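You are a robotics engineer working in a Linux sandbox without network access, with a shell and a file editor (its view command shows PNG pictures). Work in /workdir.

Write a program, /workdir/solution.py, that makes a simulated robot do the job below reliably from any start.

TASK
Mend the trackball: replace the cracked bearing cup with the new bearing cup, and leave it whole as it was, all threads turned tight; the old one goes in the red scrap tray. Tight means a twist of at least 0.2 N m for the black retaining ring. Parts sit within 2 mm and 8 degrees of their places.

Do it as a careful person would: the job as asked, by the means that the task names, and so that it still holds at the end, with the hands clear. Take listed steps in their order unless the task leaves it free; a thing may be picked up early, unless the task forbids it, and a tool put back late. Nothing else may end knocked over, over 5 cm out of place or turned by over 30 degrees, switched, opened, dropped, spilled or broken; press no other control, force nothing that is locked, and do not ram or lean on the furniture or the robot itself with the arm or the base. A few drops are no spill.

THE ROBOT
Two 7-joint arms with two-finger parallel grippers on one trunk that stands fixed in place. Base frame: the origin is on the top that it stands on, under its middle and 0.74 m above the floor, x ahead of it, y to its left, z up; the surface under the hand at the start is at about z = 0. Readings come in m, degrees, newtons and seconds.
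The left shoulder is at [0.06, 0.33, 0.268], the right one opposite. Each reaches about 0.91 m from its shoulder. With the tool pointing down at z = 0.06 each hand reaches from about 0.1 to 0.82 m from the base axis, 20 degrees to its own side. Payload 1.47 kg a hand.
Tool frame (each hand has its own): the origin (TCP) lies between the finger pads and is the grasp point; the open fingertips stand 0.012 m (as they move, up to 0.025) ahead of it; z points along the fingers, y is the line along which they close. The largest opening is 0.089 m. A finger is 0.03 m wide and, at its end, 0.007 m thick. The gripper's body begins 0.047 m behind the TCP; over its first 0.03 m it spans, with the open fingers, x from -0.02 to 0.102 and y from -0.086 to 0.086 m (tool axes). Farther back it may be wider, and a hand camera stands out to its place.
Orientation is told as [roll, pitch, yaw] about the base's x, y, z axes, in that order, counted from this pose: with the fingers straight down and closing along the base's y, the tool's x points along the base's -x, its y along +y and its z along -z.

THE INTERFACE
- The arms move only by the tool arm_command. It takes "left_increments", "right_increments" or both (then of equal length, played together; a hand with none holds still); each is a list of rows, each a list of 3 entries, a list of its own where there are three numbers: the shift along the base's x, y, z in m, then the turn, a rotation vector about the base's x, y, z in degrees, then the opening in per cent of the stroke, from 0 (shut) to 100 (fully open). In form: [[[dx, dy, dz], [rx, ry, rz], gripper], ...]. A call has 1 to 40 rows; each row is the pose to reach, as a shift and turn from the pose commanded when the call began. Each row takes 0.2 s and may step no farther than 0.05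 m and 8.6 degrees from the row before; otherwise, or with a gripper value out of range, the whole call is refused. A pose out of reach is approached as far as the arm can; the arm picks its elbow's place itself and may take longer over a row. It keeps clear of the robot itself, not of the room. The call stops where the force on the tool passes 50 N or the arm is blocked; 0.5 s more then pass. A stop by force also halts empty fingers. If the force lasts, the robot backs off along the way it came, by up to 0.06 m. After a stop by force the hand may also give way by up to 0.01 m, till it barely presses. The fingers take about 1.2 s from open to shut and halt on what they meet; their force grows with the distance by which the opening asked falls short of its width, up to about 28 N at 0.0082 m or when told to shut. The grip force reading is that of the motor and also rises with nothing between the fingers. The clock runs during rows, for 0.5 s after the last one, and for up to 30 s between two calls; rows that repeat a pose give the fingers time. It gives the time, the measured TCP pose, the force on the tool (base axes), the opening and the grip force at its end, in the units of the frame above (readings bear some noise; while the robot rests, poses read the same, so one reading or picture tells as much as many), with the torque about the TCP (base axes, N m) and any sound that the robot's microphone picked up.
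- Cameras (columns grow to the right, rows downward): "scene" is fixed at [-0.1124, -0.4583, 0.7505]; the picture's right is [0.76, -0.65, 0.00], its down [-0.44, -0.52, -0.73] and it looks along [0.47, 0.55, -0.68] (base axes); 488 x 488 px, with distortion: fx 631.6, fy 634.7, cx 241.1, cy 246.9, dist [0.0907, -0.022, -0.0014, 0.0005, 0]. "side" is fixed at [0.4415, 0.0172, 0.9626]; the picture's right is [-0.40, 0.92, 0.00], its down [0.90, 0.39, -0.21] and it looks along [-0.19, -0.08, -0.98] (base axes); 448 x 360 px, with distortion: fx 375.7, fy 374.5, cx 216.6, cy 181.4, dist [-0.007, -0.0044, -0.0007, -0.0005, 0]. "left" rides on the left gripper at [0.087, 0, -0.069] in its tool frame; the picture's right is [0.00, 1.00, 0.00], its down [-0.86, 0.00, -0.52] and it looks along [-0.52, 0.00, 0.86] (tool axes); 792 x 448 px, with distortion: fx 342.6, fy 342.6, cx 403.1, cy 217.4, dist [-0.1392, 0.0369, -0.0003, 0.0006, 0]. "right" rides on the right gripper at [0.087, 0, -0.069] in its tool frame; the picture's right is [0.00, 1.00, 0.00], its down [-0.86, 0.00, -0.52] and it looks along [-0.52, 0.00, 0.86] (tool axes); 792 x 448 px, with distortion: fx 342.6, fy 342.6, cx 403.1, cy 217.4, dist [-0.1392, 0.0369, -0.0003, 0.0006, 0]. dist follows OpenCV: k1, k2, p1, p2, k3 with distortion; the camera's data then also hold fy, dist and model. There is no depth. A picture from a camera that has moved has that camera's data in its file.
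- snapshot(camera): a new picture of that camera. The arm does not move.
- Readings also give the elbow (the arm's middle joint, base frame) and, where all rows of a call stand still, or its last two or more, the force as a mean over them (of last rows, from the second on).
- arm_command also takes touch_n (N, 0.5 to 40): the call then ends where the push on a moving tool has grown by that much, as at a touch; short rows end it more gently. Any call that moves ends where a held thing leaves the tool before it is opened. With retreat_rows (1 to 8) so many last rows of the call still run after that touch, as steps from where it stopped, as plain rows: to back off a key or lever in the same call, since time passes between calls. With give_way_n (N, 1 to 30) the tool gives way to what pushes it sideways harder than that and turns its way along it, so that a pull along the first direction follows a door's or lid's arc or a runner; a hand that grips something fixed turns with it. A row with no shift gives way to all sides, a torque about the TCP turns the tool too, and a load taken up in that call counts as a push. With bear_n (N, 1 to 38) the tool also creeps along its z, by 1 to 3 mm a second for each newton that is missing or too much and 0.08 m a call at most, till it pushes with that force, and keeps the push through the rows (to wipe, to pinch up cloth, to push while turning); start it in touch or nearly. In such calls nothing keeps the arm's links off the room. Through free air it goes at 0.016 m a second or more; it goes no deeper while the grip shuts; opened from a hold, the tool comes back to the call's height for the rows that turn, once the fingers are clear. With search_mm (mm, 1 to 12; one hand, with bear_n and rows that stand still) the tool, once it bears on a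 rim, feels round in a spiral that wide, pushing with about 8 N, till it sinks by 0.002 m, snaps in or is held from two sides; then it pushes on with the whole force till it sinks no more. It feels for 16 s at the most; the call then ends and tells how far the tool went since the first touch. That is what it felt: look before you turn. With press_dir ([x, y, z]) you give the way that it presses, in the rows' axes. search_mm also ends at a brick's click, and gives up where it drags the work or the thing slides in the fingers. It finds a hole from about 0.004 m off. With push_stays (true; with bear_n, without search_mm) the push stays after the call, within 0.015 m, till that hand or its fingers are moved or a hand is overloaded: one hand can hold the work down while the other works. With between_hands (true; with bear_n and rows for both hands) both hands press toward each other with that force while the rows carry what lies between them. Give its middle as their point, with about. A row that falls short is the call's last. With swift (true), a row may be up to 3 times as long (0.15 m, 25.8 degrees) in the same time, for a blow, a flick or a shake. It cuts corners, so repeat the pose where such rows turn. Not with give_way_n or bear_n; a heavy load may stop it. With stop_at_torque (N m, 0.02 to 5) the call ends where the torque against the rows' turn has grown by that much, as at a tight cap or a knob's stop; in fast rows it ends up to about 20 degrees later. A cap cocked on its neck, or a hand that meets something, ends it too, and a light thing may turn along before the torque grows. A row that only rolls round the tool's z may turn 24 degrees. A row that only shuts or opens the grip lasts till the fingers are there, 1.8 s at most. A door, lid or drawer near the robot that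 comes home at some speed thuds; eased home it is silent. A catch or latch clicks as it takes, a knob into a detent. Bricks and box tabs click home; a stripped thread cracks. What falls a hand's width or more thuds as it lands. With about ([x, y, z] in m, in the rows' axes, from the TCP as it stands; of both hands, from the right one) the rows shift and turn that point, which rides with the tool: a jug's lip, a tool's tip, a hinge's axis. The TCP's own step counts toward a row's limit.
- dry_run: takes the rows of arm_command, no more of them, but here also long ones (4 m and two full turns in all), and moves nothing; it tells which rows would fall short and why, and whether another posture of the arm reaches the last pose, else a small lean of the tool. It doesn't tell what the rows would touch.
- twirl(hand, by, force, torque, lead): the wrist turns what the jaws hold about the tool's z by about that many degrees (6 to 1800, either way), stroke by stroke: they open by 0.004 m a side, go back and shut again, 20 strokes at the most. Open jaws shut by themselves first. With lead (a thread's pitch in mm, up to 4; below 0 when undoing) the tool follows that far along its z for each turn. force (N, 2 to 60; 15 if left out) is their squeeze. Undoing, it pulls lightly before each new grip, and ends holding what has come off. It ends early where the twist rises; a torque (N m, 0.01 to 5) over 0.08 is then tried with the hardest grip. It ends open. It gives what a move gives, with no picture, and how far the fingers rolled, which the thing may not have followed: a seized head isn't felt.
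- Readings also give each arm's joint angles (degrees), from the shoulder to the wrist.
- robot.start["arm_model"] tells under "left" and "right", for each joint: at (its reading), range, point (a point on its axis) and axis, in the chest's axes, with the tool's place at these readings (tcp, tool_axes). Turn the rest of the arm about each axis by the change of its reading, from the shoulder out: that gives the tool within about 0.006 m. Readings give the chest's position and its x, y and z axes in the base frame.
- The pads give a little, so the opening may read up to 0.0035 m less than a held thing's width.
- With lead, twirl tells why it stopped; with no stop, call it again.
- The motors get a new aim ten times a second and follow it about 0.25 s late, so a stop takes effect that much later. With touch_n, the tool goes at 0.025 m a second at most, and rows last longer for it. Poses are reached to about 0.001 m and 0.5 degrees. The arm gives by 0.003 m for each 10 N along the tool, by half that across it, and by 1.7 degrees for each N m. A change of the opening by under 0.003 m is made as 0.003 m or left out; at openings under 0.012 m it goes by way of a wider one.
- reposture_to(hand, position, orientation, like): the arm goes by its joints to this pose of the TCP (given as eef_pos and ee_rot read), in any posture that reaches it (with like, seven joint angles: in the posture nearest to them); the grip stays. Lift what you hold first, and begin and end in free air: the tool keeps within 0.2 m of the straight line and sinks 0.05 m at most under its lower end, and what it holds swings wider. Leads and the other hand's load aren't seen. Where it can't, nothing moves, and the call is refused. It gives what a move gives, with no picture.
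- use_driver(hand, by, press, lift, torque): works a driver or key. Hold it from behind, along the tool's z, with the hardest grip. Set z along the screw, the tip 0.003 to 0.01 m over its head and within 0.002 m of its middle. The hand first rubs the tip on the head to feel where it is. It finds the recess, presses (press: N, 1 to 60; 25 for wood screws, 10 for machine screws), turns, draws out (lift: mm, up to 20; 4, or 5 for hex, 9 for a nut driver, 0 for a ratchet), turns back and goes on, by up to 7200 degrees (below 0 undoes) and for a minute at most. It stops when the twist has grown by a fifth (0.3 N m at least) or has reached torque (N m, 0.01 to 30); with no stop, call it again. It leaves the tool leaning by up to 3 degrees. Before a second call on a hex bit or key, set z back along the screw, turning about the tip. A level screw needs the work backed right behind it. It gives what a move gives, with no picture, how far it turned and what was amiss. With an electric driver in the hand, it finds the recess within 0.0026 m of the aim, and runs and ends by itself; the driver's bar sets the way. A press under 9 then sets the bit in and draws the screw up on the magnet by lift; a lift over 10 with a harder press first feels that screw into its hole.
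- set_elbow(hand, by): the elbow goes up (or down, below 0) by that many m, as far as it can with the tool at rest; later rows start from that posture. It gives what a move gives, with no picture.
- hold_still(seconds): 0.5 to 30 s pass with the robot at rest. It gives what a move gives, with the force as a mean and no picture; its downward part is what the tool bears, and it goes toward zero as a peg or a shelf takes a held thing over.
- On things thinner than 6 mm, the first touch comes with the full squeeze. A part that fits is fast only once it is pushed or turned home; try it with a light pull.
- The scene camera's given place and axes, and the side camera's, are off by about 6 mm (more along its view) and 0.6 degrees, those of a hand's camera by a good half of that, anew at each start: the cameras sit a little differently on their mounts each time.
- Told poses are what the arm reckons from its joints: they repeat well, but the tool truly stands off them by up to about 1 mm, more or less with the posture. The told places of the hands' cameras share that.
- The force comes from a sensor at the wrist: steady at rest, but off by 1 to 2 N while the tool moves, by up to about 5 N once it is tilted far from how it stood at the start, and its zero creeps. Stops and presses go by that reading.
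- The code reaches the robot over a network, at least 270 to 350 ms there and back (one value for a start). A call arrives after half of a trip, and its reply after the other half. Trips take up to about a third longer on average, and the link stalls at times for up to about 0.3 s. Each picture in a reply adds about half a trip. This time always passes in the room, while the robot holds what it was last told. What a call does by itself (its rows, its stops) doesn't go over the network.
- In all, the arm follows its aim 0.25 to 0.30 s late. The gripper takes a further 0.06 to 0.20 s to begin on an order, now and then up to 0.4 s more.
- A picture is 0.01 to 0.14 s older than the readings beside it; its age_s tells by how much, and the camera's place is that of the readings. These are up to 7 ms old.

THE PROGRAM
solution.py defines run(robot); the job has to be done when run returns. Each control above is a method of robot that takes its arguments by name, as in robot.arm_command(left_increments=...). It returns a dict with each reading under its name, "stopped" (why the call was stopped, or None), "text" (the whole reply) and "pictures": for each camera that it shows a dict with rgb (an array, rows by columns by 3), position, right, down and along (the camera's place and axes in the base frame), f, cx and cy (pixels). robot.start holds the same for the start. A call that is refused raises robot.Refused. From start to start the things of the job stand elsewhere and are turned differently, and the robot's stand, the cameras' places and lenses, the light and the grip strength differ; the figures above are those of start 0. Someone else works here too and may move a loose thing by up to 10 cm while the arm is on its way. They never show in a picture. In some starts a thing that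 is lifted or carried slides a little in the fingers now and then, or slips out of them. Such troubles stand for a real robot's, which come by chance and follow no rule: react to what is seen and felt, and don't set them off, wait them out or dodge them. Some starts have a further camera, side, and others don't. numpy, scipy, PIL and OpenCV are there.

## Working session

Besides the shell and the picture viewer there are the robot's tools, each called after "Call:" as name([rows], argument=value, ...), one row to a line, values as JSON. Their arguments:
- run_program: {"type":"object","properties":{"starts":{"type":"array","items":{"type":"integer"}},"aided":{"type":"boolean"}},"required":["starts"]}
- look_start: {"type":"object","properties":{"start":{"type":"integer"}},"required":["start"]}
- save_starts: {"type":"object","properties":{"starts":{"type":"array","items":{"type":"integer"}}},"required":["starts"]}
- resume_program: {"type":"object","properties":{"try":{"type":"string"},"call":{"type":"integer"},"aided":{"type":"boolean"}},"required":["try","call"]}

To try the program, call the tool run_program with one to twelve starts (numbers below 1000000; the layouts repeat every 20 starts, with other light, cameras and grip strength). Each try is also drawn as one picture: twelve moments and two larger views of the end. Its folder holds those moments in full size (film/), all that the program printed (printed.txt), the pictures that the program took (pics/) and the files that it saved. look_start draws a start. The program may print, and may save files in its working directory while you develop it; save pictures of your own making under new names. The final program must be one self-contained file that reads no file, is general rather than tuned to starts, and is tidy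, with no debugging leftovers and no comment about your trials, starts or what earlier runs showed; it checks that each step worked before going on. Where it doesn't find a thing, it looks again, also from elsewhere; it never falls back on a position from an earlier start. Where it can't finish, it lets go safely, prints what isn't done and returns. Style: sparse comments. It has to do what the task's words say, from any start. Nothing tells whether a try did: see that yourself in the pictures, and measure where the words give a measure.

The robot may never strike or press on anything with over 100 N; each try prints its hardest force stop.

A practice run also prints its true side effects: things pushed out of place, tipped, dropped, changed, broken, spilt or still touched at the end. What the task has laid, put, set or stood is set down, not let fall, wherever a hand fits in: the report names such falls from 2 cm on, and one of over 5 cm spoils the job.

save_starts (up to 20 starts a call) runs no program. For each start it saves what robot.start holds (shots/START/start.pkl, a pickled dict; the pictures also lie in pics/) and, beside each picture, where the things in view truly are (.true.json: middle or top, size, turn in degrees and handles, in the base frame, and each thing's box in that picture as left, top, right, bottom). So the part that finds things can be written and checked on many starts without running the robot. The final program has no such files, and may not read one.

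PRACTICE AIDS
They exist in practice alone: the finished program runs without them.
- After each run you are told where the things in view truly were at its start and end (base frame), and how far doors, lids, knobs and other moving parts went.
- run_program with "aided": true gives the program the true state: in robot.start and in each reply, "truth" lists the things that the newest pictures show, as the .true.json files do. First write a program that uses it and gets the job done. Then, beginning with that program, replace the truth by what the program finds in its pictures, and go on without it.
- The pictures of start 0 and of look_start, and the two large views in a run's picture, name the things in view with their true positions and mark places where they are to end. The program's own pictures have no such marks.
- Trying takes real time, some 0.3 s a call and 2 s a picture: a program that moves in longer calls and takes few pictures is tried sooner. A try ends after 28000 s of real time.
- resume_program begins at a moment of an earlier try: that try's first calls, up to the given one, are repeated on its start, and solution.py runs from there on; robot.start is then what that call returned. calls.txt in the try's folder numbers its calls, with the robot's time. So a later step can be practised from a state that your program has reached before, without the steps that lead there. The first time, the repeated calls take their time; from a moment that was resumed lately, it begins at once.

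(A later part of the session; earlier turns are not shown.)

```bash
cd /workdir; cat dev/core.py
```

```text
"""Mend the trackball with the right hand and its camera.

Ring off, ball onto its rest, cracked cup into the scrap tray, new cup in, ball in, ring on.
"""
from collections import namedtuple

import cv2
import numpy as np
from scipy.ndimage import distance_transform_edt, maximum_filter
from scipy.optimize import least_squares
from scipy.spatial.transform import Rotation

STROKE = 0.0888
SHOULDERS = {'left': (0.06, 0.33), 'right': (0.06, -0.33)}
UP = np.array([0.0, 0.0, 1.0])

TABLE, BOARD, TRAY_FLOOR, BALL_REST, HOUSING = 0.0, 0.010, 0.014, 0.012, 0.030
HOUSING_SIZE = (0.112, 0.130)
TRAVEL = 0.10
SURVEY_HEIGHT = 0.29
CARRY, OVER_BALL = 0.052, 0.072  # the underside of a carried part
VIEW_LEAD = 0.035
TIGHTEN = 0.4
ATTEMPTS = 5

# A round part is known by the arcs of its outline: radius, height over its middle, the side
# that shows, and how (brightness, red, blue) rise from outside to inside.
Arc = namedtuple('Arc', 'radius height side contrast')
ALL, NEAR, FAR, GLOBE = 'all', 'near', 'far', 'globe'
RING_ARCS = (Arc(0.0168, 0.013, ALL, (-1, 1, 1)), Arc(0.0212, 0.013, ALL, (2, 0, 0)),
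             Arc(0.029, -0.0107, NEAR, (-1, 0, -1)), Arc(0.0267, 0.007, FAR, (-1, 0, -1)))
BALL_ARCS = (Arc(0.0164, 0.0, GLOBE, (0, 1, 0)),)
CUP_ARCS = (Arc(0.0211, 0.0105, ALL, (1, 0, -0.5)), Arc(0.0183, 0.0105, ALL, (-2, 0, 0)),
            Arc(0.0047, -0.0055, ALL, (-1, 0, 1)), Arc(0.0211, -0.0105, NEAR, (0.5, 0, -1)))
REST_ARCS = (Arc(0.007, 0.0, ALL, (1, 0, 1)), Arc(0.0141, 0.003, ALL, (-1, 0, -1)))
COLLAR_ARCS = (Arc(0.0246, -0.007, NEAR, (-1, 0, 0)), Arc(0.0246, 0.0, FAR, (-1, 0, 0)))
COLLAR_TOP = 0.037
BEADS = Arc(0.0135, 0.003, ALL, None)

# The colour along the arc must lie between low and high.
Tint = namedtuple('Tint', 'arc low high')
BLACK = Tint(Arc(0.024, 0.009, ALL, None), (0, -0.08, -0.08), (0.7, 0.08, 0.09))
RED = Tint(Arc(0.009, 0.0, GLOBE, None), (0, 0.2, -1), (2, 1, 0))
WHITE = Tint(Arc(0.0196, 0.0105, ALL, None), (0.35, -0.06, -0.055), (2, 0.06, 0.07))
TAN = Tint(Arc(0.0196, 0.0105, ALL, None), (0.3, -0.03, -0.3), (2, 0.15, -0.055))

# seated: height of the middle in the trackball; grip: height of the TCP over the middle.
Part = namedtuple('Part', 'name arcs tint width height seated grip opening')
RING = Part('retaining ring', RING_ARCS, BLACK, 0.058, 0.026, 0.043, 0.013, 0.070)
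BALL = Part('ball', BALL_ARCS, RED, 0.034, 0.034, 0.049, 0.0215, 0.043)
OLD_CUP = Part('cracked cup', CUP_ARCS, TAN, 0.042, 0.021, 0.0345, 0.0275, 0.050)
NEW_CUP = Part('new cup', CUP_ARCS, WHITE, 0.042, 0.021, 0.0345, 0.0275, 0.051)

Pose = namedtuple('Pose', 'centre axis quality')
LEVEL = ((0.0, 0.0),)
TILTS = LEVEL + ((0.0, 0.4), (0.0, -0.4), (0.4, 0.0), (-0.4, 0.0))


class Setback(Exception):
    """A step went wrong and may be tried again."""


class Unfinished(Exception):
    """The job cannot go on."""


def unit(v):
    return v / np.linalg.norm(v, axis=-1, keepdims=True)


def at_height(point, z):
    return np.array([point[0], point[1], z], float)


def apart(a, b):
    return np.linalg.norm(np.asarray(a)[..., :2] - np.asarray(b)[..., :2], axis=-1)


def turned(points, yaw):
    return Rotation.from_euler('z', yaw, degrees=True).apply(points)


def leaning(tilt):
    return Rotation.from_rotvec([tilt[0], tilt[1], 0.0]).apply(UP)


def upright(pose):
    return pose.axis[2] > np.cos(np.radians(6))


def level_grid(around, reach, step):
    dx, dy = (np.arange(-r, r + 1e-9, step) for r in np.broadcast_to(reach, 2))
    return np.stack(np.meshgrid(dx, dy, [0.0], indexing='ij'), -1)[:, :, 0] + around


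class View:
    """A picture of the hand camera, as brightness, red and blue."""

    def __init__(self, picture, mount, cast):
        self.picture = picture
        self.aim(mount)
        r, g, b = cv2.split(cv2.GaussianBlur(picture['rgb'].astype(np.float32), (0, 0), 0.8))
        total = r + g + b + 30
        self.colours = cv2.merge([np.sqrt(total / 765), (r - g) / total, (b - r) / total]) - np.float32(cast)

    def aim(self, mount):
        told = np.column_stack([self.picture[k] for k in ('right', 'down', 'along')])
        self.eye = np.asarray(self.picture['position']) + told @ mount[:3]
        self.axes = told @ Rotation.from_rotvec(mount[3:]).as_matrix()

    def project(self, points):
        p = self.picture
        q = (points - self.eye) @ self.axes
        x, y = (np.clip(q[..., k] / np.maximum(q[..., 2], 1e-3), -2, 2) for k in (0, 1))
        k1, k2, p1, p2, k3 = p.get('dist', np.zeros(5))
        r2 = x * x + y * y
        radial = 1 + r2 * (k1 + r2 * (k2 + r2 * k3))
        return np.stack([p['cx'] + p['f'] * (x * radial + 2 * p1 * x * y + p2 * (r2 + 2 * x * x)),
                         p['cy'] + p.get('fy', p['f']) * (y * radial + p1 * (r2 + 2 * y * y) + 2 * p2 * x * y)], -1)

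    def sample(self, pixels):
        """Colours at pixels; NaN outside the picture."""
        flat = pixels.reshape(-1, pixels.shape[-2], 2).astype(np.float32)
        chunks = [cv2.remap(self.colours, flat[k:k + 30000], None, cv2.INTER_LINEAR, borderValue=(np.nan,) * 3)
                  for k in range(0, len(flat), 30000)]
        return np.concatenate(chunks).reshape(pixels.shape[:-1] + (3,))

    def at(self, points):
        return self.sample(self.project(points))

    def outline(self, arc, centre, axis, count):
        """Points along an arc and their outward directions, for one centre or many."""
        toward = unit(self.eye - centre)
        if arc.side == GLOBE:
            axis, toward = toward, -self.axes[:, 1]
        first = unit(toward - axis * np.sum(toward * axis, -1, keepdims=True) + 1e-9)
        second = np.cross(axis, first)
        if arc.side in (NEAR, FAR):
            angles = np.linspace(-1.2, 1.2, count // 2) + np.pi * (arc.side == FAR)
        else:
            angles = np.arange(count) * 2 * np.pi / count
        outward = np.cos(angles)[:, None] * first[..., None, :] + np.sin(angles)[:, None] * second[..., None, :]
        return (centre + arc.height * axis)[..., None, :] + arc.radius * outward, outward

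    def tinted(self, tint, centre, axis=UP):
        colours = self.at(self.outline(tint.arc, centre, axis, 10)[0])
        return np.all((colours > tint.low) & (colours < tint.high), -1).mean(-1) > 0.55

    def match(self, arcs, centres, axis, gap):
        """How well the outline shows round each of the centres, from -1 to 1."""
        scores = []
        for arc in arcs:
            points, outward = self.outline(arc, centres, axis, 20)
            rise = (self.at(points - gap * outward) - self.at(points + gap * outward)) @ np.float32(arc.contrast)
            scores.append(np.nan_to_num(np.tanh(rise / 0.06)))
        return np.concatenate(scores, -1).mean(-1)

    def search(self, arcs, tint, around, reach, step, heights=None, tilts=LEVEL):
        """Separate matches near a point, the best first."""
        grid = level_grid(around, reach, step)
        variants = [(z, leaning(tilt)) for z in heights or [around[2]] for tilt in tilts]
        scores = np.zeros((len(variants),) + grid.shape[:2])
        for score, (z, axis) in zip(scores, variants):
            grid[..., 2] = z
            likely = self.tinted(tint, grid, axis) if tint else np.ones(score.shape, bool)
            if likely.any():
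                score[likely] = self.match(arcs, grid[likely], axis, max(0.75 * step, 0.0008))
        best = scores.max(0)
        found = []
        for i, j in np.argwhere((best == maximum_filter(best, int(0.03 / step))) & (best > 0.2)):
            z, axis = variants[scores[:, i, j].argmax()]
            found.append(Pose(at_height(grid[i, j], z), axis, best[i, j]))
        return sorted(found, key=lambda pose: -pose.quality)

    def edges(self, arc, pose, reach):
        """The strongest edge across each point of an arc: pixel, normal and whether it is clear."""
        points, outward = self.outline(arc, pose.centre, pose.axis, 60)
        pixels = self.project(points)
        normal = unit(np.gradient(pixels, axis=0) + 1e-9)[:, ::-1] * [1, -1]
        normal *= np.sign(np.sum((self.project(points + 1e-4 * outward) - pixels) * normal, -1))[:, None]
        offsets = np.arange(-reach - 1, reach + 1.1, 0.2)
        profile = self.sample(pixels[:, None] + offsets[:, None] * normal[:, None]) @ np.float32(arc.contrast)
        rise = np.nan_to_num(profile[:, :-10] - profile[:, 10:])
        best = rise.argmax(1)
        clear = (rise.max(1) > 0.015) & (best > 0) & (best < rise.shape[1] - 1)
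        return pixels + offsets[5 + best, None] * normal, normal, clear

    def misfit(self, arcs, pose, found):
        return np.concatenate([
            np.sum((self.project(self.outline(arc, pose.centre, pose.axis, 60)[0]) - pixels) * normal, -1)[clear]
            for arc, (pixels, normal, clear) in zip(arcs, found)])

    def refine(self, arcs, pose, rise=1e-6, lean=1e-6):
        """Fit a pose to the edges; its height and tilt may change by about rise and lean."""
        start = np.r_[pose.centre, np.arcsin([-pose.axis[1], pose.axis[0]])]
        slack = np.array([0.01, 0.01, rise, lean, lean])

        def posed(change):
            values = start + change * slack
            return Pose(values[:3], leaning(values[3:]), 0.0)

        change = np.zeros(5)
        for reach in (5, 3, 2, 2):
            found = [self.edges(arc, posed(change), reach) for arc in arcs]
            change = least_squares(lambda c: np.r_[self.misfit(arcs, posed(c), found), c], change,
                                   loss='cauchy', f_scale=0.3 * reach, max_nfev=10).x
        hits = np.sum(np.abs(self.misfit(arcs, posed(change), found)) < 1.0)
        return posed(change)._replace(quality=hits / sum(len(clear) for _, _, clear in found))

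    def locate(self, part, near):
        """A part's pose in a close view, or None."""
        supports = [z + part.height / 2 for z in (TABLE, BOARD, TRAY_FLOOR, HOUSING)] + [part.seated]
        found = self.search(part.arcs, part.tint, near, 0.04, 0.0015)
        if not found or found[0].quality < 0.6:
            found = self.search(part.arcs, part.tint, near, 0.04, 0.0015, supports, LEVEL if part is BALL else TILTS)
        if not found:
            return None
        pose = self.refine(part.arcs, found[0], rise=0.005, lean=0.2)
        if pose.quality < 0.5 or not self.tinted(part.tint, pose.centre, pose.axis):
            return None
        doubt = 0.005 if part is BALL else 0.002
        for z in [near[2]] + sorted(supports, key=lambda z: abs(z - pose.centre[2])):
            if upright(pose) and abs(z - pose.centre[2]) < doubt:
                ray = pose.centre - self.eye
                return self.refine(part.arcs, Pose(self.eye + ray * (z - self.eye[2]) / ray[2], UP, 0.0))
        return pose

    def bead_angle(self, centre):
        """Where a cup's three red beads stand, in degrees."""
        points, outward = self.outline(BEADS, centre, UP, 120)
        red = np.nan_to_num(self.at(points + np.linspace(-0.002, 0.002, 5)[:, None, None] * outward)[..., 1]).max(0)
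        red = np.maximum(red - np.median(red) - 0.03, 0)
        return np.degrees(np.angle(np.sum(red * (outward[:, 0] + 1j * outward[:, 1]) ** 3))) / 3

    def tray(self, around):
        """The scrap tray as a rectangle (middle, sides, yaw), or None."""
        step = 0.002
        grid = level_grid(at_height(around, 0.024), (0.25, 0.4), step)
        red = (self.at(grid)[..., 1] > 0.13).astype(np.uint8)
        for contour in cv2.findContours(red, cv2.RETR_EXTERNAL, cv2.CHAIN_APPROX_NONE)[0]:
            points = grid[contour[:, 0, 1], contour[:, 0, 0], :2]
            middle, sides, yaw = cv2.minAreaRect(np.float32(1000 * points))
            if 72 < min(sides) < 100 and 98 < max(sides) < 128:
                return at_height(np.array(middle) / 1000, TRAY_FLOOR), np.array(sides) / 1000, yaw
        return None

    def free_spots(self, around):
        """Bare places on the blue board, the roomiest and nearest first."""
        step = 0.003
        grid = level_grid(at_height(around, BOARD), (0.15, 0.3), step)
        room = distance_transform_edt(self.at(grid)[..., 2] > 0.06) * step
        usable = (room > 0.032) & (grid[..., 0] > 0.25) & (grid[..., 1] < 0.33)
        merit = np.minimum(room, 0.05) - 0.05 * apart(grid, around)
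        return grid[usable][np.argsort(-merit[usable])]


def mount_error(views, poses):
    """How the camera sits on its mount, from views of the seated ring; None if they disagree."""
    slack = np.r_[0.003, 0.003, 0.005, [0.006] * 3, 0.05, 0.05]
    found = [[view.edges(arc, pose, 2) for arc in RING_ARCS] for view, pose in zip(views, poses)]
    centre = at_height(np.mean([pose.centre for pose in poses], 0), RING.seated)

    def errors(change):
        values = change * slack
        pose = Pose(centre + np.r_[values[6:], 0], UP, 0.0)
        for view in views:
            view.aim(values[:6])
        return np.concatenate([view.misfit(RING_ARCS, pose, f) for view, f in zip(views, found)] + [2 * change])

    fit = least_squares(errors, least_squares(errors, np.zeros(8)).x, loss='cauchy', f_scale=0.6)
    return (fit.x * slack)[:6] if np.median(np.abs(fit.fun)) < 0.6 and np.abs(fit.x[:6]).max() < 5 else None


def outside(points, middle, sides, yaw):
    """How far points lie outside a rectangle; below zero inside it."""
    return (np.abs(turned(points - middle, -yaw)[..., :2]) - np.asarray(sides) / 2).max(-1)


class Arm:
    """One arm, with its fingers pointing down."""

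    def __init__(self, robot, side):
        self.robot, self.side = robot, side
        self.reply = robot.start
        self.opening = STROKE

    def read(self, name):
        return np.array(self.reply[f'{self.side}_{name}'], float)

    @property
    def position(self):
        return self.read('eef_pos')

    @property
    def yaw(self):
        """The hand's yaw, with the whole turns that the wrist is wound by."""
        wrist = self.read('joint angles')[6] + 180
        rough = self.bearing(self.position) + (wrist if self.side == 'left' else -wrist)
        return rough + (self.read('ee_rot')[2] - rough + 180) % 360 - 180

    def bearing(self, point):
        x, y = np.asarray(point[:2]) - SHOULDERS[self.side]
        return np.degrees(np.arctan2(y, x))

    def shift(self, offset, turn=(0, 0, 0), step=0.04, rests=1, **options):
        """Move in a straight line; tells whether a touch that was asked for ended the move."""
        offset, turn = np.array(offset, float), np.array(turn, float)
        count = max(1, int(np.ceil(max(np.linalg.norm(offset) / step, np.linalg.norm(turn) / 8))))
        rows = [[(offset * k / count).tolist(), (turn * k / count).tolist(), 100 * (self.opening / STROKE)]
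                for k in range(1, count + 1)]
        self.reply = self.robot.arm_command(**{f'{self.side}_increments': rows + rows[-1:] * rests}, **options)
        stopped = self.reply['stopped']
        if 'out of reach' in self.reply['text']:
            raise Setback('a place is out of reach')
< truncated lines 316-351 >
...lf.robot.twirl(hand=self.side, by=by, force=30, torque=torque, lead=np.sign(by) * 2.0)
        return abs(float(self.reply['fingers rolled'])), self.reply['stopped'] or ''


class Job:
    def __init__(self, robot):
        self.robot = robot
        self.arm = Arm(robot, 'right')
        self.mount, self.cast = np.zeros(6), np.zeros(3)
        self.seat = self.tray = self.rest = self.held = self.view = None
        self.places, self.spots = {}, []
        self.old_beads = self.new_beads = None

    # Seeing

    def look(self, position=None, yaw=0):
        if position is not None:
            self.arm.rise(TRAVEL)
            self.arm.move(position, yaw)
            self.arm.raise_elbow()
        self.view = View(self.robot.snapshot(camera='right')['pictures']['right'], self.mount, self.cast)
        return self.view

    def look_at(self, point, height=TRAVEL, yaw=0):
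        return self.look(at_height(point, height) + turned([VIEW_LEAD, 0, 0], yaw), yaw)

    def surveys(self):
        """Views of the board from high up, each from another place."""
        middle = 0.05 if self.seat is None else self.seat[1] - 0.04
        for x, y in ((0.24, middle), (0.33, middle - 0.13), (0.33, middle + 0.16), (0.38, middle)):
            yield self.look(at_height((x, y), SURVEY_HEIGHT))

    def inspect(self, part, near):
        """Look closely at where a part should be; gives its pose or None."""
        # The leaflet stands just beyond the board: go there only for a part that is really seen.
        aim = np.minimum(near, (self.seat[0] + 0.135, 1, 1))
        for _ in range(3):
            pose = self.look_at(aim).locate(part, near)
            if pose is None:
                self.places.pop(part, None)
                return None
            self.places[part] = near = pose.centre
            if apart(near, aim) < 0.01:
                break
            aim = near
        return pose

    def find(self, part):
        pose = self.inspect(part, self.places[part]) if part in self.places else None
        if pose:
            return pose
        heights = [z + part.height / 2 for z in (TABLE, BOARD, HOUSING)]
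        for view in self.surveys():
            self.tray = view.tray(self.seat) or self.tray
            for tilts in (LEVEL, TILTS[1:]):
                guesses = view.search(part.arcs, part.tint, self.seat + (0.04, 0, 0), (0.18, 0.36), 0.002, heights, tilts)
                for guess in guesses[:2]:
                    if guess.quality > (0.5 if tilts is LEVEL else 0.3):
                        pose = self.inspect(part, guess.centre)
                        if pose:
                            return pose
        raise Unfinished(f'the {part.name} is nowhere to be seen')

    def calibrate(self, centre):
        """Look at the ring from three sides to learn the camera's error; tells whether that worked."""
        views, poses = [], []
        for height, yaw in ((0.15, 0), (TRAVEL, -120), (TRAVEL, 0)):
            view = self.look_at(centre, height, yaw)
            found = view.search(RING_ARCS, BLACK, centre, 0.025, 0.0015, [RING.seated + z for z in (-0.007, 0, 0.007)])
            pose = view.refine(RING_ARCS, found[0], rise=0.005) if found else None
            if pose is None or pose.quality < 0.55:
                return False
            views.append(view)
            poses.append(pose)
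        mount = mount_error(views, poses)
        if mount is None:
            return False
        self.mount = mount
        view.aim(mount)
        pose = view.locate(RING, centre)
        if pose:
            self.seat = at_height(pose.centre, 0)
            self.places = {part: at_height(self.seat, part.seated) for part in (RING, BALL, OLD_CUP)}
        return pose is not None

    def find_trackball(self):
        for view in self.surveys():
            self.cast = self.cast + np.median(view.colours, (0, 1)) * (0, 1, 1)
            view = View(view.picture, self.mount, self.cast)
            for guess in view.search(RING_ARCS, BLACK, np.array([0.28, 0.05, RING.seated]), (0.12, 0.35), 0.002)[:3]:
                if view.tinted(RED, at_height(guess.centre, 0.056)) and self.calibrate(guess.centre):
                    return
        raise Unfinished('the trackball is nowhere to be seen')

    def find_tray(self):
        for view in self.surveys():
            self.tray = view.tray(self.seat)
            if self.tray:
                return view
        raise Unfinished('the scrap tray is nowhere to be seen')

    def find_rest(self):
        for view in self.surveys():
            for guess in view.search(REST_ARCS, None, at_height(self.seat, BOARD), (0.11, 0.28), 0.002)[:1]:
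                close = self.look_at(guess.centre)
                for match in close.search(REST_ARCS, None, guess.centre, 0.015, 0.001)[:1]:
                    if match.quality > 0.7:
                        self.rest = close.refine(REST_ARCS, match).centre
                        return
        raise Unfinished('the ball rest is nowhere to be seen')

    def take_stock(self):
        self.clear_the_way()
        self.find_trackball()
        view = self.find_tray()
        self.spots = view.free_spots(self.seat)
        self.find_rest()
        self.find(NEW_CUP)

    # Handling

    def clear_the_way(self):
        idle = Arm(self.robot, 'left')
        idle.rise(0.38, step=0.04)
        aside = np.array([0.36, 0.58, 0.40])
        idle.move(aside, idle.yaw + idle.bearing(aside) - idle.bearing(idle.position))
        self.arm.rise(0.35, step=0.04)
        self.arm.move(np.array([0.30, 0.0, 0.35]), 0)

    def room(self, points, part):
        """The least distance from points to the things that stand round a part."""
        gaps = [outside(points, self.seat, HOUSING_SIZE, 0)]
        gaps += [outside(points, *self.tray)] if self.tray else []
        gaps += [apart(points, place) - other.width / 2 for other, place in self.places.items() if other is not part]
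        return np.min(gaps, 0)

    def grasp_yaw(self, part, centre):
        if self.room(centre, part) < 0:
            return 0
        reach = part.opening / 2 + 0.008
        fingers = [(x, y, 0) for x in (-0.015, 0, 0.015) for y in (-reach, reach)]
        return max((0, -30, -60, -90), key=lambda yaw: min(0.004, self.room(centre + turned(fingers, yaw), part).min()))

    def check_hold(self):
        if abs(self.arm.read('width') - self.held.width + 0.001) > 0.0035:
            raise Setback(f'the {self.held.name} is not in the fingers as it should be')

    def grasp(self, part, pose):
        arm, target = self.arm, pose.centre + part.grip * UP
        arm.opening = part.opening
        arm.move(target + 0.025 * UP, self.grasp_yaw(part, pose.centre))
        arm.settle(target + 0.025 * UP)
        if arm.lower(target[2], touch=5) and arm.position[2] > target[2] + 0.002:
            raise Setback(f'the fingers met something over the {part.name}')
        arm.settle(at_height(target, max(target[2], arm.position[2] - 0.0005)))
        arm.grip(0)
        self.held = part
        self.check_hold()

    def unscrew(self):
        for torque in (1.0, 1.0, 1.5):
            if 'come off' in self.arm.twirl(-720, torque)[1]:
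                return self.check_hold()
        self.held = None
        raise Setback('the ring does not come off')

    def fetch(self, part):
        """Take a part; one that leans is first stood on the board and taken anew."""
        for _ in range(2):
            pose = self.find(part)
            if part is OLD_CUP and self.old_beads is None:
                self.old_beads = self.view.bead_angle(pose.centre)
            beads = self.view.bead_angle(pose.centre)
            self.grasp(part, pose)
            self.new_beads = beads - self.arm.yaw
            if part is RING and apart(pose.centre, self.seat) < 0.005:
                self.unscrew()
            if upright(pose) or part is OLD_CUP:
                return
            self.park()
        raise Setback(f'the {part.name} does not stand straight')

    def carry(self, goal, yaw=0):
        """Take the held part to over a place, no higher than need be."""
        arm, part = self.arm, self.held
        hang = part.grip + part.height / 2
        high = (OVER_BALL if part is RING else CARRY) + hang
        leaving, coming = apart(arm.position, self.seat) < 0.05, apart(goal, self.seat) < 0.05
        arm.rise(high if leaving else CARRY + hang, step=0.015)
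        self.check_hold()
        if part is RING and leaving != coming:
            far = goal if leaving else arm.position
            self.travel(at_height(self.seat + 0.055 * unit(at_height(far - self.seat, 0)), high), yaw)
        self.travel(at_height(goal, high if coming else CARRY + hang), yaw)

    def travel(self, target, yaw):
        self.places[self.held] = at_height(target, BOARD + self.held.height / 2)
        self.arm.move(target, yaw, step=0.03)
        self.check_hold()

    def set_down(self, goal, yaw=0):
        """Lower the held part till it touches; gives how far it then is over the goal."""
        arm, part = self.arm, self.held
        self.carry(goal, yaw)
        target = goal + part.grip * UP
        arm.move(target + 0.018 * UP, step=0.02)
        arm.settle(target + 0.018 * UP)
        self.places[part] = goal
        arm.lower(target[2] - 0.016, touch=3)
        self.check_hold()
        return arm.position[2] - target[2]

    def release(self):
        part, self.held = self.held, None
        self.arm.grip(part.opening)
        self.arm.rise(TRAVEL)

    def stand(self, spot, floor):
        """Leave the held part on a surface; gives its pose as seen afterwards, or None."""
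        part, goal = self.held, at_height(spot, floor + self.held.height / 2)
        if self.set_down(goal) > 0.009:
            raise Setback(f'something is under the {part.name}')
        self.release()
        return self.inspect(part, goal)

    def park(self):
        part = self.held
        if part is BALL:
            return self.stand(self.rest, BALL_REST)
        free = [spot for spot in self.spots if self.room(spot, part) > 0.042 and apart(spot, self.rest) > 0.07]
        if not free:
            raise Unfinished(f'there is no room to put the {part.name} down')
        try:
            return self.stand(free[0], BOARD)
        except Setback:
            self.spots = [spot for spot in self.spots if apart(spot, free[0]) > 0.04]
            raise

    def recover(self):
        """Get the hand empty and clear, setting down what it still holds."""
        for _ in range(3):
            try:
                if self.held and abs(self.arm.read('width') - self.held.width + 0.001) < 0.0035:
                    self.park()
                else:
                    self.held = None
                    self.arm.grip(min(STROKE, max(self.arm.read('width') + 0.008, 0.05)))
                return self.arm.rise(TRAVEL)
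            except Setback:
                continue
        raise Unfinished('the hand cannot get clear')

    def attempt(self, step):
        for _ in range(ATTEMPTS):
            try:
                return step()
            except Setback as setback:
                reason = setback
                self.recover()
        raise Unfinished(str(reason))

    # The steps

    def take_ring_off(self):
        self.fetch(RING)
        self.park()

    def take_ball_out(self):
        self.fetch(BALL)
        pose = self.park()
        if pose is None or apart(pose.centre, self.rest) > 0.005:
            raise Setback('the ball is not on its rest')

    def in_tray(self, pose):
        return pose is not None and outside(pose.centre, *self.tray) < -0.02 and pose.centre[2] < 0.03

    def scrap_old_cup(self):
        self.find_tray()
        self.fetch(OLD_CUP)
        pose = self.stand(self.tray[0], TRAY_FLOOR)
        self.find_tray()
        if not self.in_tray(pose):
            raise Setback('the cracked cup is not in the tray')

    def is_seated(self, part):
        home = at_height(self.seat, part.seated)
        pose = self.inspect(part, home)
        return pose is not None and upright(pose) and np.linalg.norm(pose.centre - home) < 0.002

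    def press_home(self, yaw=0):
        """Lower the held part into the trackball and bear on it; gives how far it stays over its place."""
        home = at_height(self.seat, self.held.seated)
        self.set_down(home, yaw)
        self.arm.shift((0, 0, 0), rests=4, bear_n=6)
        return self.arm.position[2] - self.held.grip - home[2]

    def fit_new_cup(self):
        view = self.look_at(self.seat)
        for match in view.search(COLLAR_ARCS, None, at_height(self.seat, COLLAR_TOP), 0.01, 0.001)[:1]:
            collar = view.refine(COLLAR_ARCS, match)
            if collar.quality > 0.8:
                self.seat = at_height(collar.centre, 0)
        self.fetch(NEW_CUP)
        if self.press_home((self.old_beads - self.new_beads + 80) % 120 - 80) > 0.008:
            raise Setback('the new cup does not go in')
        self.release()
        if not self.is_seated(NEW_CUP):
            raise Setback('the new cup does not sit right')

    def put_ball_back(self):
        self.fetch(BALL)
        if self.set_down(at_height(self.seat, BALL.seated)) > 0.009:
            raise Setback('the ball does not go in')
        self.release()
        if not self.is_seated(BALL):
            raise Setback('the ball does not sit right')

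    def screw_ring_on(self):
        self.fetch(RING)
        if self.press_home() > 0.012:
            raise Setback('the ring does not meet its thread')
        angle, stopped = self.arm.twirl(1080, TIGHTEN)
        self.held = None
        self.arm.grip(0.076)
        if not (self.is_seated(RING) and 'rose to the torque' in stopped and angle > 360):
            raise Setback('the ring is not tight on its thread')

    def check_scrap(self):
        self.find_tray()
        if not self.in_tray(self.find(OLD_CUP)):
            self.scrap_old_cup()

    def withdraw(self):
        self.recover()
        self.arm.rise(0.22)


def run(robot):
    job = Job(robot)
    steps = [('find the trackball and its parts', job.take_stock),
             ('take the ring off', job.take_ring_off),
             ('take the ball out', job.take_ball_out),
             ('put the cracked cup in the scrap tray', job.scrap_old_cup),
             ('fit the new cup', job.fit_new_cup),
             ('put the ball back', job.put_ball_back),
             ('screw the ring on tight', job.screw_ring_on),
             ('check that the cracked cup is still in the tray', job.check_scrap)]
    try:
        while steps:
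            job.attempt(steps[0][1])
            steps.pop(0)
        print('The trackball is mended.')
    except (Unfinished, robot.Refused) as reason:
        print(f'Stopped: {reason}. Not done:', '; '.join(name for name, _ in steps))
    try:
        job.withdraw()
    except (Setback, Unfinished, robot.Refused) as reason:
        print(f'The hand is not clear: {reason}')
```

```bash
cd /workdir; cat dev/hooks.py; cat dev/build.sh; ls runs; cut -c1-260 runs/015_start30/out.txt | head -120
```

```text
# ---- development harness (not part of the final file)
import traceback as _tb, json as _json
_OUT=open('out.txt','w',buffering=1)
def _log(*a): print(*a,file=_OUT)
_N={'black retaining ring':'ring','red ball':'ball','cracked bearing cup':'old','new bearing cup':'new','red scrap tray':'tray','trackball housing':'house','blue kit board':'board'}
class _Spy:
    def __init__(s,r): s.r=r; s.start=r.start; s.Refused=r.Refused; s.n=0; s.seen={}; s.pics=0; s.last=r.start
    def __getattr__(s,name):
        f=getattr(s.r,name)
        def call(**kw):
            rep=f(**kw); s.n+=1
            if name=='snapshot':
                s.pics+=1
                t=rep.get('truth'); ch=[]
                if t:
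                    for x in (t['things'] if isinstance(t,dict) else t):
                        if x['name'] in _N:
                            v=(x['centre'],x['yaw'],x['tilt'])
                            if s.seen.get(x['name'])!=v: ch.append(f"{_N[x['name']]}={v}"); s.seen[x['name']]=v
                _log(f'  #{s.n} SNAP',*ch)
            else:
                s.last=rep
                ex=[l[:200] for l in rep['text'].split('\n') if not l.startswith(('left_','right_','chest','time_s','left joints','right joints'))]
                o={k:v for k,v in kw.items() if 'increments' not in k}
                _log(f"  #{s.n} {name[:5]} {o or ''} t{rep['time_s']} p{rep['right_eef_pos']} r{rep['right_ee_rot']} F{rep['right_contact_force']} w{rep['right_width']} g{rep['right_grip_force']} J{[int(j) for j in rep['right_joint angles']]}",*ex)
            return rep
        return call
def _fmt(v):
    if isinstance(v,Pose): return f'Pose({np.round(v.centre,4).tolist()} tilt {np.round(np.degrees(np.arcsin(v.axis[:2]))).tolist()} q {v.quality:.2f})'
    if isinstance(v,Part): return v.name
    if isinstance(v,np.ndarray): return str(np.round(v,4).tolist()) if v.size<8 else f'arr{v.shape}'
    if isinstance(v,(list,tuple)): return '['+', '.join(_fmt(x) for x in v[:3])+']' if not (v and isinstance(v[0],Arc)) and not isinstance(v,Tint) else '.'
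    if isinstance(v,float): return f'{v:.4g}'
    return str(v)[:40]
def _wrap(owner,name,pre=False):
    f=getattr(owner,name)
    def g(self,*a,**k):
        if pre: _log(f'> {name}',*map(_fmt,a))
        r=f(self,*a,**k)
        if not pre or r is not None: _log(f'= {name}',*([_fmt(x) for x in a[:1] if isinstance(x,Part)]),'->',_fmt(r))
        return r
    setattr(owner,name,g)
for _n in ('locate','bead_angle','tray'): _wrap(View,_n)
for _n in ('take_stock','take_ring_off','take_ball_out','scrap_old_cup','fit_new_cup','put_ball_back','screw_ring_on','check_scrap','recover','park','grasp','set_down','press_home','find'): _wrap(Job,_n,True)
_search=View.search
def _s(self,arcs,tint,around,reach,*a,**k):
    r=_search(self,arcs,tint,around,reach,*a,**k)
    if np.max(reach)>0.1: _log('= search',_fmt(r))
    return r
View.search=_s
_me=mount_error
def mount_error(v,p):
    r=_me(v,p); _log('= mount',_fmt(r),[round(float(x.quality),2) for x in p]); return r
def _init(self,*a):
    Exception.__init__(self,*a); _log('!!!',type(self).__name__,*a); print('!',str(a[0])[:100])
Setback.__init__=_init; Unfinished.__init__=_init
_run=run
def run(robot):
    try: _run(_Spy(robot))
    except Exception: _log(_tb.format_exc()); raise
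#!/bin/sh
cd /workdir
if [ "$1" = final ]; then cp dev/core.py solution.py; else cat dev/core.py dev/hooks.py $1 > solution.py; fi
python3 -c "import ast;ast.parse(open('solution.py').read())" && wc -l solution.py
002_start0
003_start0
004_start0
005_start0
006_start0
007_start0
008_start0
009_start10
009_start12
009_start6
009_start7
010_start10
010_start6
010_start7
011_start0
012_start10
012_start12
012_start14
012_start17
012_start7
012_start9
013_start10
014_start0
014_start7
015_start21
015_start22
015_start23
015_start24
015_start25
015_start26
015_start28
015_start29
015_start30
015_start31
015_start32
015_start33
> take_stock
  #1 arm_c  t1.6 p[0.39, 0.0358, 0.3599] r[0.0, 0.0, 0.0] F[0.0, 0.1, 0.0] w0.0887 g0.1 J[44, 3, 4, 91, 0, 85, -131]
  #2 arm_c  t3.5 p[0.3899, 0.0359, 0.3599] r[0.0, 0.0, 0.1] F[-0.1, 0.1, 0.0] w0.0887 g0.1 J[44, 3, 4, 91, 0, 85, -131]
  #3 arm_c  t5.1 p[0.2997, -0.0005, 0.3499] r[0.0, -0.1, 0.0] F[-0.1, 0.0, 0.3] w0.0887 g0.0 J[46, -13, 7, 111, 1, 82, -127]
  #4 arm_c  t6.8 p[0.2395, 0.0499, 0.2902] r[0.0, 0.0, 0.1] F[-0.1, 0.3, 0.1] w0.0887 g0.0 J[49, -11, 13, 118, 2, 72, -117]
  #5 SNAP new=([0.321, -0.019, 0.021], -53.0, 0) ball=([0.245, 0.2, 0.049], -90.0, 0) ring=([0.245, 0.2, 0.043], -90.0, 0) tray=([0.2, -0.005, 0.019], -90.0, 0) house=([0.245, 0.2, 0.024], -90.0, 0) board=([0.255, 0.2, 0.009], -90.0, 0)
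= search [Pose([0.242, 0.2, 0.043] tilt [0.0, 0.0] q 0.59)]
  #6 arm_c  t9.7 p[0.2776, 0.2003, 0.1489] r[-0.1, 0.0, 0.1] F[0.2, 0.2, -0.1] w0.0887 g0.0 J[53, 24, 16, 98, -8, 58, -107]
  #7 SNAP old=([0.245, 0.2, 0.035], -90.0, 0)
  #8 arm_c  t14.9 p[0.2246, 0.1697, 0.101] r[-0.1, 0.1, -120.0] F[-0.2, -0.2, 0.3] w0.0887 g0.0 J[72, 19, 0, 113, 0, 46, 11]
  #9 SNAP
  #10 arm_c  t19.8 p[0.2772, 0.1999, 0.1001] r[0.2, -0.1, -0.1] F[0.0, 0.1, 0.2] w0.0887 g0.0 J[52, 28, 17, 101, -10, 51, -105]
  #11 SNAP
= mount [-0.0021, 0.0003, 0.0027, -0.0029, 0.0066, 0.0004] [0.94, 0.78, 0.79]
= locate retaining ring -> Pose([0.2453, 0.2005, 0.043] tilt [-0.0, 0.0] q 0.79)
  #12 arm_c  t24.1 p[0.2399, 0.1607, 0.2904] r[0.1, 0.1, -0.2] F[-0.3, -0.4, 0.2] w0.0887 g0.1 J[49, 9, 22, 96, -3, 75, -107]
  #13 SNAP
= tray -> [[0.2013, -0.0045, 0.014], [0.114, 0.084], 90]
  #14 arm_c  t25.9 p[0.24, 0.1607, 0.29] r[0.0, 0.1, -0.2] F[-0.2, -0.3, 0.3] w0.0887 g0.1 J[49, 9, 22, 96, -3, 75, -107]
  #15 SNAP
= search [Pose([0.2853, 0.3265, 0.01] tilt [0.0, 0.0] q 1.00), Pose([0.1713, -0.0535, 0.01] tilt [0.0, 0.0] q 0.57), Pose([0.2353, -0.0555, 0.01] tilt [0.0, 0.0] q 0.56)]
  #16 arm_c  t29.0 p[0.2857, 0.2549, 0.1812] r[0.2, 0.0, 0.3] F[0.1, 0.0, 0.2] w0.0887 g0.2 J[56, 34, 17, 78, -10, 68, -105] right hand out of reach, approached as far as the arm can: row 5 (row 5: the arm would meet the other arm; short by 0.038 m and 0.0 deg
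!!! Setback a place is out of reach
> recover
  #17 arm_c  t30.3 p[0.2856, 0.2547, 0.1809] r[0.2, 0.0, 0.3] F[-0.2, 0.0, 0.1] w0.0887 g0.1 J[56, 34, 17, 79, -10, 68, -105]
> take_stock
  #18 arm_c  t31.9 p[0.2857, 0.2548, 0.1809] r[0.2, 0.0, 0.3] F[-0.1, 0.0, 0.1] w0.0887 g0.0 J[56, 34, 17, 78, -10, 68, -105]
  #19 arm_c  t33.6 p[0.2856, 0.2547, 0.1809] r[0.2, 0.0, 0.3] F[-0.2, 0.0, 0.1] w0.0887 g0.0 J[56, 34, 17, 79, -10, 68, -105]
  #20 arm_c  t34.6 p[0.2856, 0.2547, 0.1809] r[0.2, 0.0, 0.3] F[-0.1, 0.0, 0.1] w0.0887 g0.1 J[56, 34, 17, 79, -10, 68, -105] right hand out of reach, approached as far as the arm can: row 1 (row 1: the arm would meet the other arm; short by 0.034 m and 0.0 de
!!! Setback a place is out of reach
> recover
  #21 arm_c  t35.9 p[0.2856, 0.2547, 0.1809] r[0.2, 0.0, 0.3] F[-0.1, -0.1, 0.2] w0.0887 g0.0 J[56, 34, 17, 79, -10, 68, -105]
> take_stock
  #22 arm_c  t37.6 p[0.2857, 0.2547, 0.1809] r[0.2, 0.0, 0.3] F[-0.1, -0.1, 0.0] w0.0887 g0.2 J[56, 34, 17, 79, -10, 68, -105]
  #23 arm_c  t39.2 p[0.2857, 0.2547, 0.1809] r[0.2, 0.0, 0.3] F[-0.1, -0.1, 0.0] w0.0887 g0.0 J[56, 34, 17, 79, -10, 68, -105]
  #24 arm_c  t40.2 p[0.2856, 0.2547, 0.1809] r[0.2, 0.0, 0.3] F[-0.2, -0.3, 0.1] w0.0887 g0.0 J[56, 34, 17, 79, -10, 68, -105] right hand out of reach, approached as far as the arm can: row 1 (row 1: the arm would meet the other arm; short by 0.034 m and 0.0 d
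!!! Setback a place is out of reach
> recover
  #25 arm_c  t41.5 p[0.2857, 0.2547, 0.1809] r[0.2, 0.0, 0.3] F[-0.1, -0.2, 0.1] w0.0887 g0.1 J[56, 34, 17, 79, -10, 68, -105]
> take_stock
  #26 arm_c  t43.1 p[0.2856, 0.2548, 0.1809] r[0.2, 0.0, 0.3] F[0.1, 0.0, 0.1] w0.0887 g0.0 J[56, 34, 17, 78, -10, 68, -105]
  #27 arm_c  t44.8 p[0.2857, 0.2547, 0.1809] r[0.2, 0.0, 0.3] F[0.0, 0.0, 0.1] w0.0887 g0.0 J[56, 34, 17, 79, -10, 68, -105]
  #28 arm_c  t45.8 p[0.2857, 0.2547, 0.1809] r[0.2, 0.0, 0.3] F[-0.2, -0.1, 0.0] w0.0887 g0.1 J[56, 34, 17, 79, -10, 68, -105] right hand out of reach, approached as far as the arm can: row 1 (row 1: the arm would meet the other arm; short by 0.034 m and 0.0 d
!!! Setback a place is out of reach
> recover
  #29 arm_c  t47.1 p[0.2857, 0.2547, 0.1809] r[0.2, 0.0, 0.3] F[-0.1, -0.1, 0.1] w0.0887 g0.0 J[56, 34, 17, 79, -10, 68, -105]
> take_stock
  #30 arm_c  t48.7 p[0.2857, 0.2548, 0.1809] r[0.2, 0.0, 0.3] F[-0.2, -0.1, 0.1] w0.0887 g0.1 J[56, 34, 17, 78, -10, 68, -105]
  #31 arm_c  t50.4 p[0.2857, 0.2547, 0.1809] r[0.2, 0.0, 0.3] F[-0.1, -0.1, 0.1] w0.0887 g0.1 J[56, 34, 17, 79, -10, 68, -105]
  #32 arm_c  t51.4 p[0.2857, 0.2547, 0.1809] r[0.2, 0.0, 0.3] F[-0.1, 0.0, 0.0] w0.0887 g0.1 J[56, 34, 17, 79, -10, 68, -105] right hand out of reach, approached as far as the arm can: row 1 (row 1: the arm would meet the other arm; short by 0.034 m and 0.0 de
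!!! Setback a place is out of reach
> recover
  #33 arm_c  t52.6 p[0.2856, 0.2547, 0.1809] r[0.2, 0.0, 0.3] F[-0.1, -0.1, 0.1] w0.0887 g0.0 J[56, 34, 17, 79, -10, 68, -105]
!!! Unfinished a place is out of reach
> recover
  #34 arm_c  t53.9 p[0.2857, 0.2547, 0.1809] r[0.2, 0.0, 0.3] F[-0.1, 0.0, 0.1] w0.0887 g0.1 J[56, 34, 17, 79, -10, 68, -105]
  #35 arm_c  t54.9 p[0.2857, 0.2547, 0.1809] r[0.2, 0.0, 0.3] F[-0.1, 0.1, 0.1] w0.0887 g0.0 J[56, 34, 17, 79, -10, 68, -105] right hand out of reach, approached as far as the arm can: row 1 (row 1: the arm would meet the other arm; short by 0.019 m and 0.0 de
!!! Setback a place is out of reach
```

```bash
cd /workdir; sed -n 308,356p dev/core.py; ls runs/015_start30 runs/015_start30/film; cat runs/015_start30/calls.txt | head -20
```

```text
        count = max(1, int(np.ceil(max(np.linalg.norm(offset) / step, np.linalg.norm(turn) / 8))))
        rows = [[(offset * k / count).tolist(), (turn * k / count).tolist(), 100 * (self.opening / STROKE)]
                for k in range(1, count + 1)]
        self.reply = self.robot.arm_command(**{f'{self.side}_increments': rows + rows[-1:] * rests}, **options)
        stopped = self.reply['stopped']
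        if 'out of reach' in self.reply['text']:
            raise Setback('a place is out of reach')
        if stopped and 'as much as was asked' not in stopped:
            raise Setback(stopped)
        return bool(stopped)

    def move(self, target, yaw=None, step=0.04):
        yaw = self.yaw if yaw is None else yaw
        for legs in range(int(abs(yaw - self.yaw) // 150) + 1, 0, -1):
            wanted = Rotation.from_euler('z', self.yaw + (yaw - self.yaw) / legs, degrees=True)
            turn = wanted * Rotation.from_euler('xyz', self.read('ee_rot'), degrees=True).inv()
            self.shift((target - self.position) / legs, turn.as_rotvec(degrees=True), step)

    def settle(self, target):
        for _ in range(3):
            error = target - self.position
            if np.linalg.norm(error[:2]) < 0.0004 and abs(error[2]) < 0.0008:
                break
            self.shift(error)

    def rise(self, z, step=0.025):
        if z > self.position[2] + 0.003:
            self.shift((z - self.position[2]) * UP, step=step)

    def lower(self, z, touch):
        return self.shift((z - self.position[2]) * UP, touch_n=touch)

    def grip(self, opening):
        self.opening = opening
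        self.shift((0, 0, 0))

    def raise_elbow(self):
        if abs(self.read('joint angles')[2]) > 50:
            self.reply = self.robot.set_elbow(hand=self.side, by=0.15)

    def twirl(self, by, torque):
        """Turn what the fingers hold along a 2 mm thread; gives the angle and why it stopped."""
        self.reply = self.robot.twirl(hand=self.side, by=by, force=30, torque=torque, lead=np.sign(by) * 2.0)
        return abs(float(self.reply['fingers rolled'])), self.reply['stopped'] or ''


class Job:
    def __init__(self, robot):
        self.robot = robot
runs/015_start30:
calls.txt
film
film.png
out.txt
pics
printed.txt
solution.py

runs/015_start30/film:
00_0s.png
01_5s.png
02_15s.png
03_20s.png
04_26s.png
05_32s.png
06_32s.png
07_38s.png
08_43s.png
09_49s.png
10_54s.png
11_55s.png
1 1.6 s arm_command
2 3.5 s arm_command
3 5.1 s arm_command
4 6.8 s arm_command
5 7.1 s snapshot
6 9.7 s arm_command
7 10.0 s snapshot
8 14.9 s arm_command
9 15.2 s snapshot
10 19.8 s arm_command
11 20.1 s snapshot
12 24.1 s arm_command
13 24.4 s snapshot
14 25.9 s arm_command
15 26.2 s snapshot
16 29.0 s arm_command
17 30.3 s arm_command
18 31.9 s arm_command
19 33.6 s arm_command
20 34.6 s arm_command
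```

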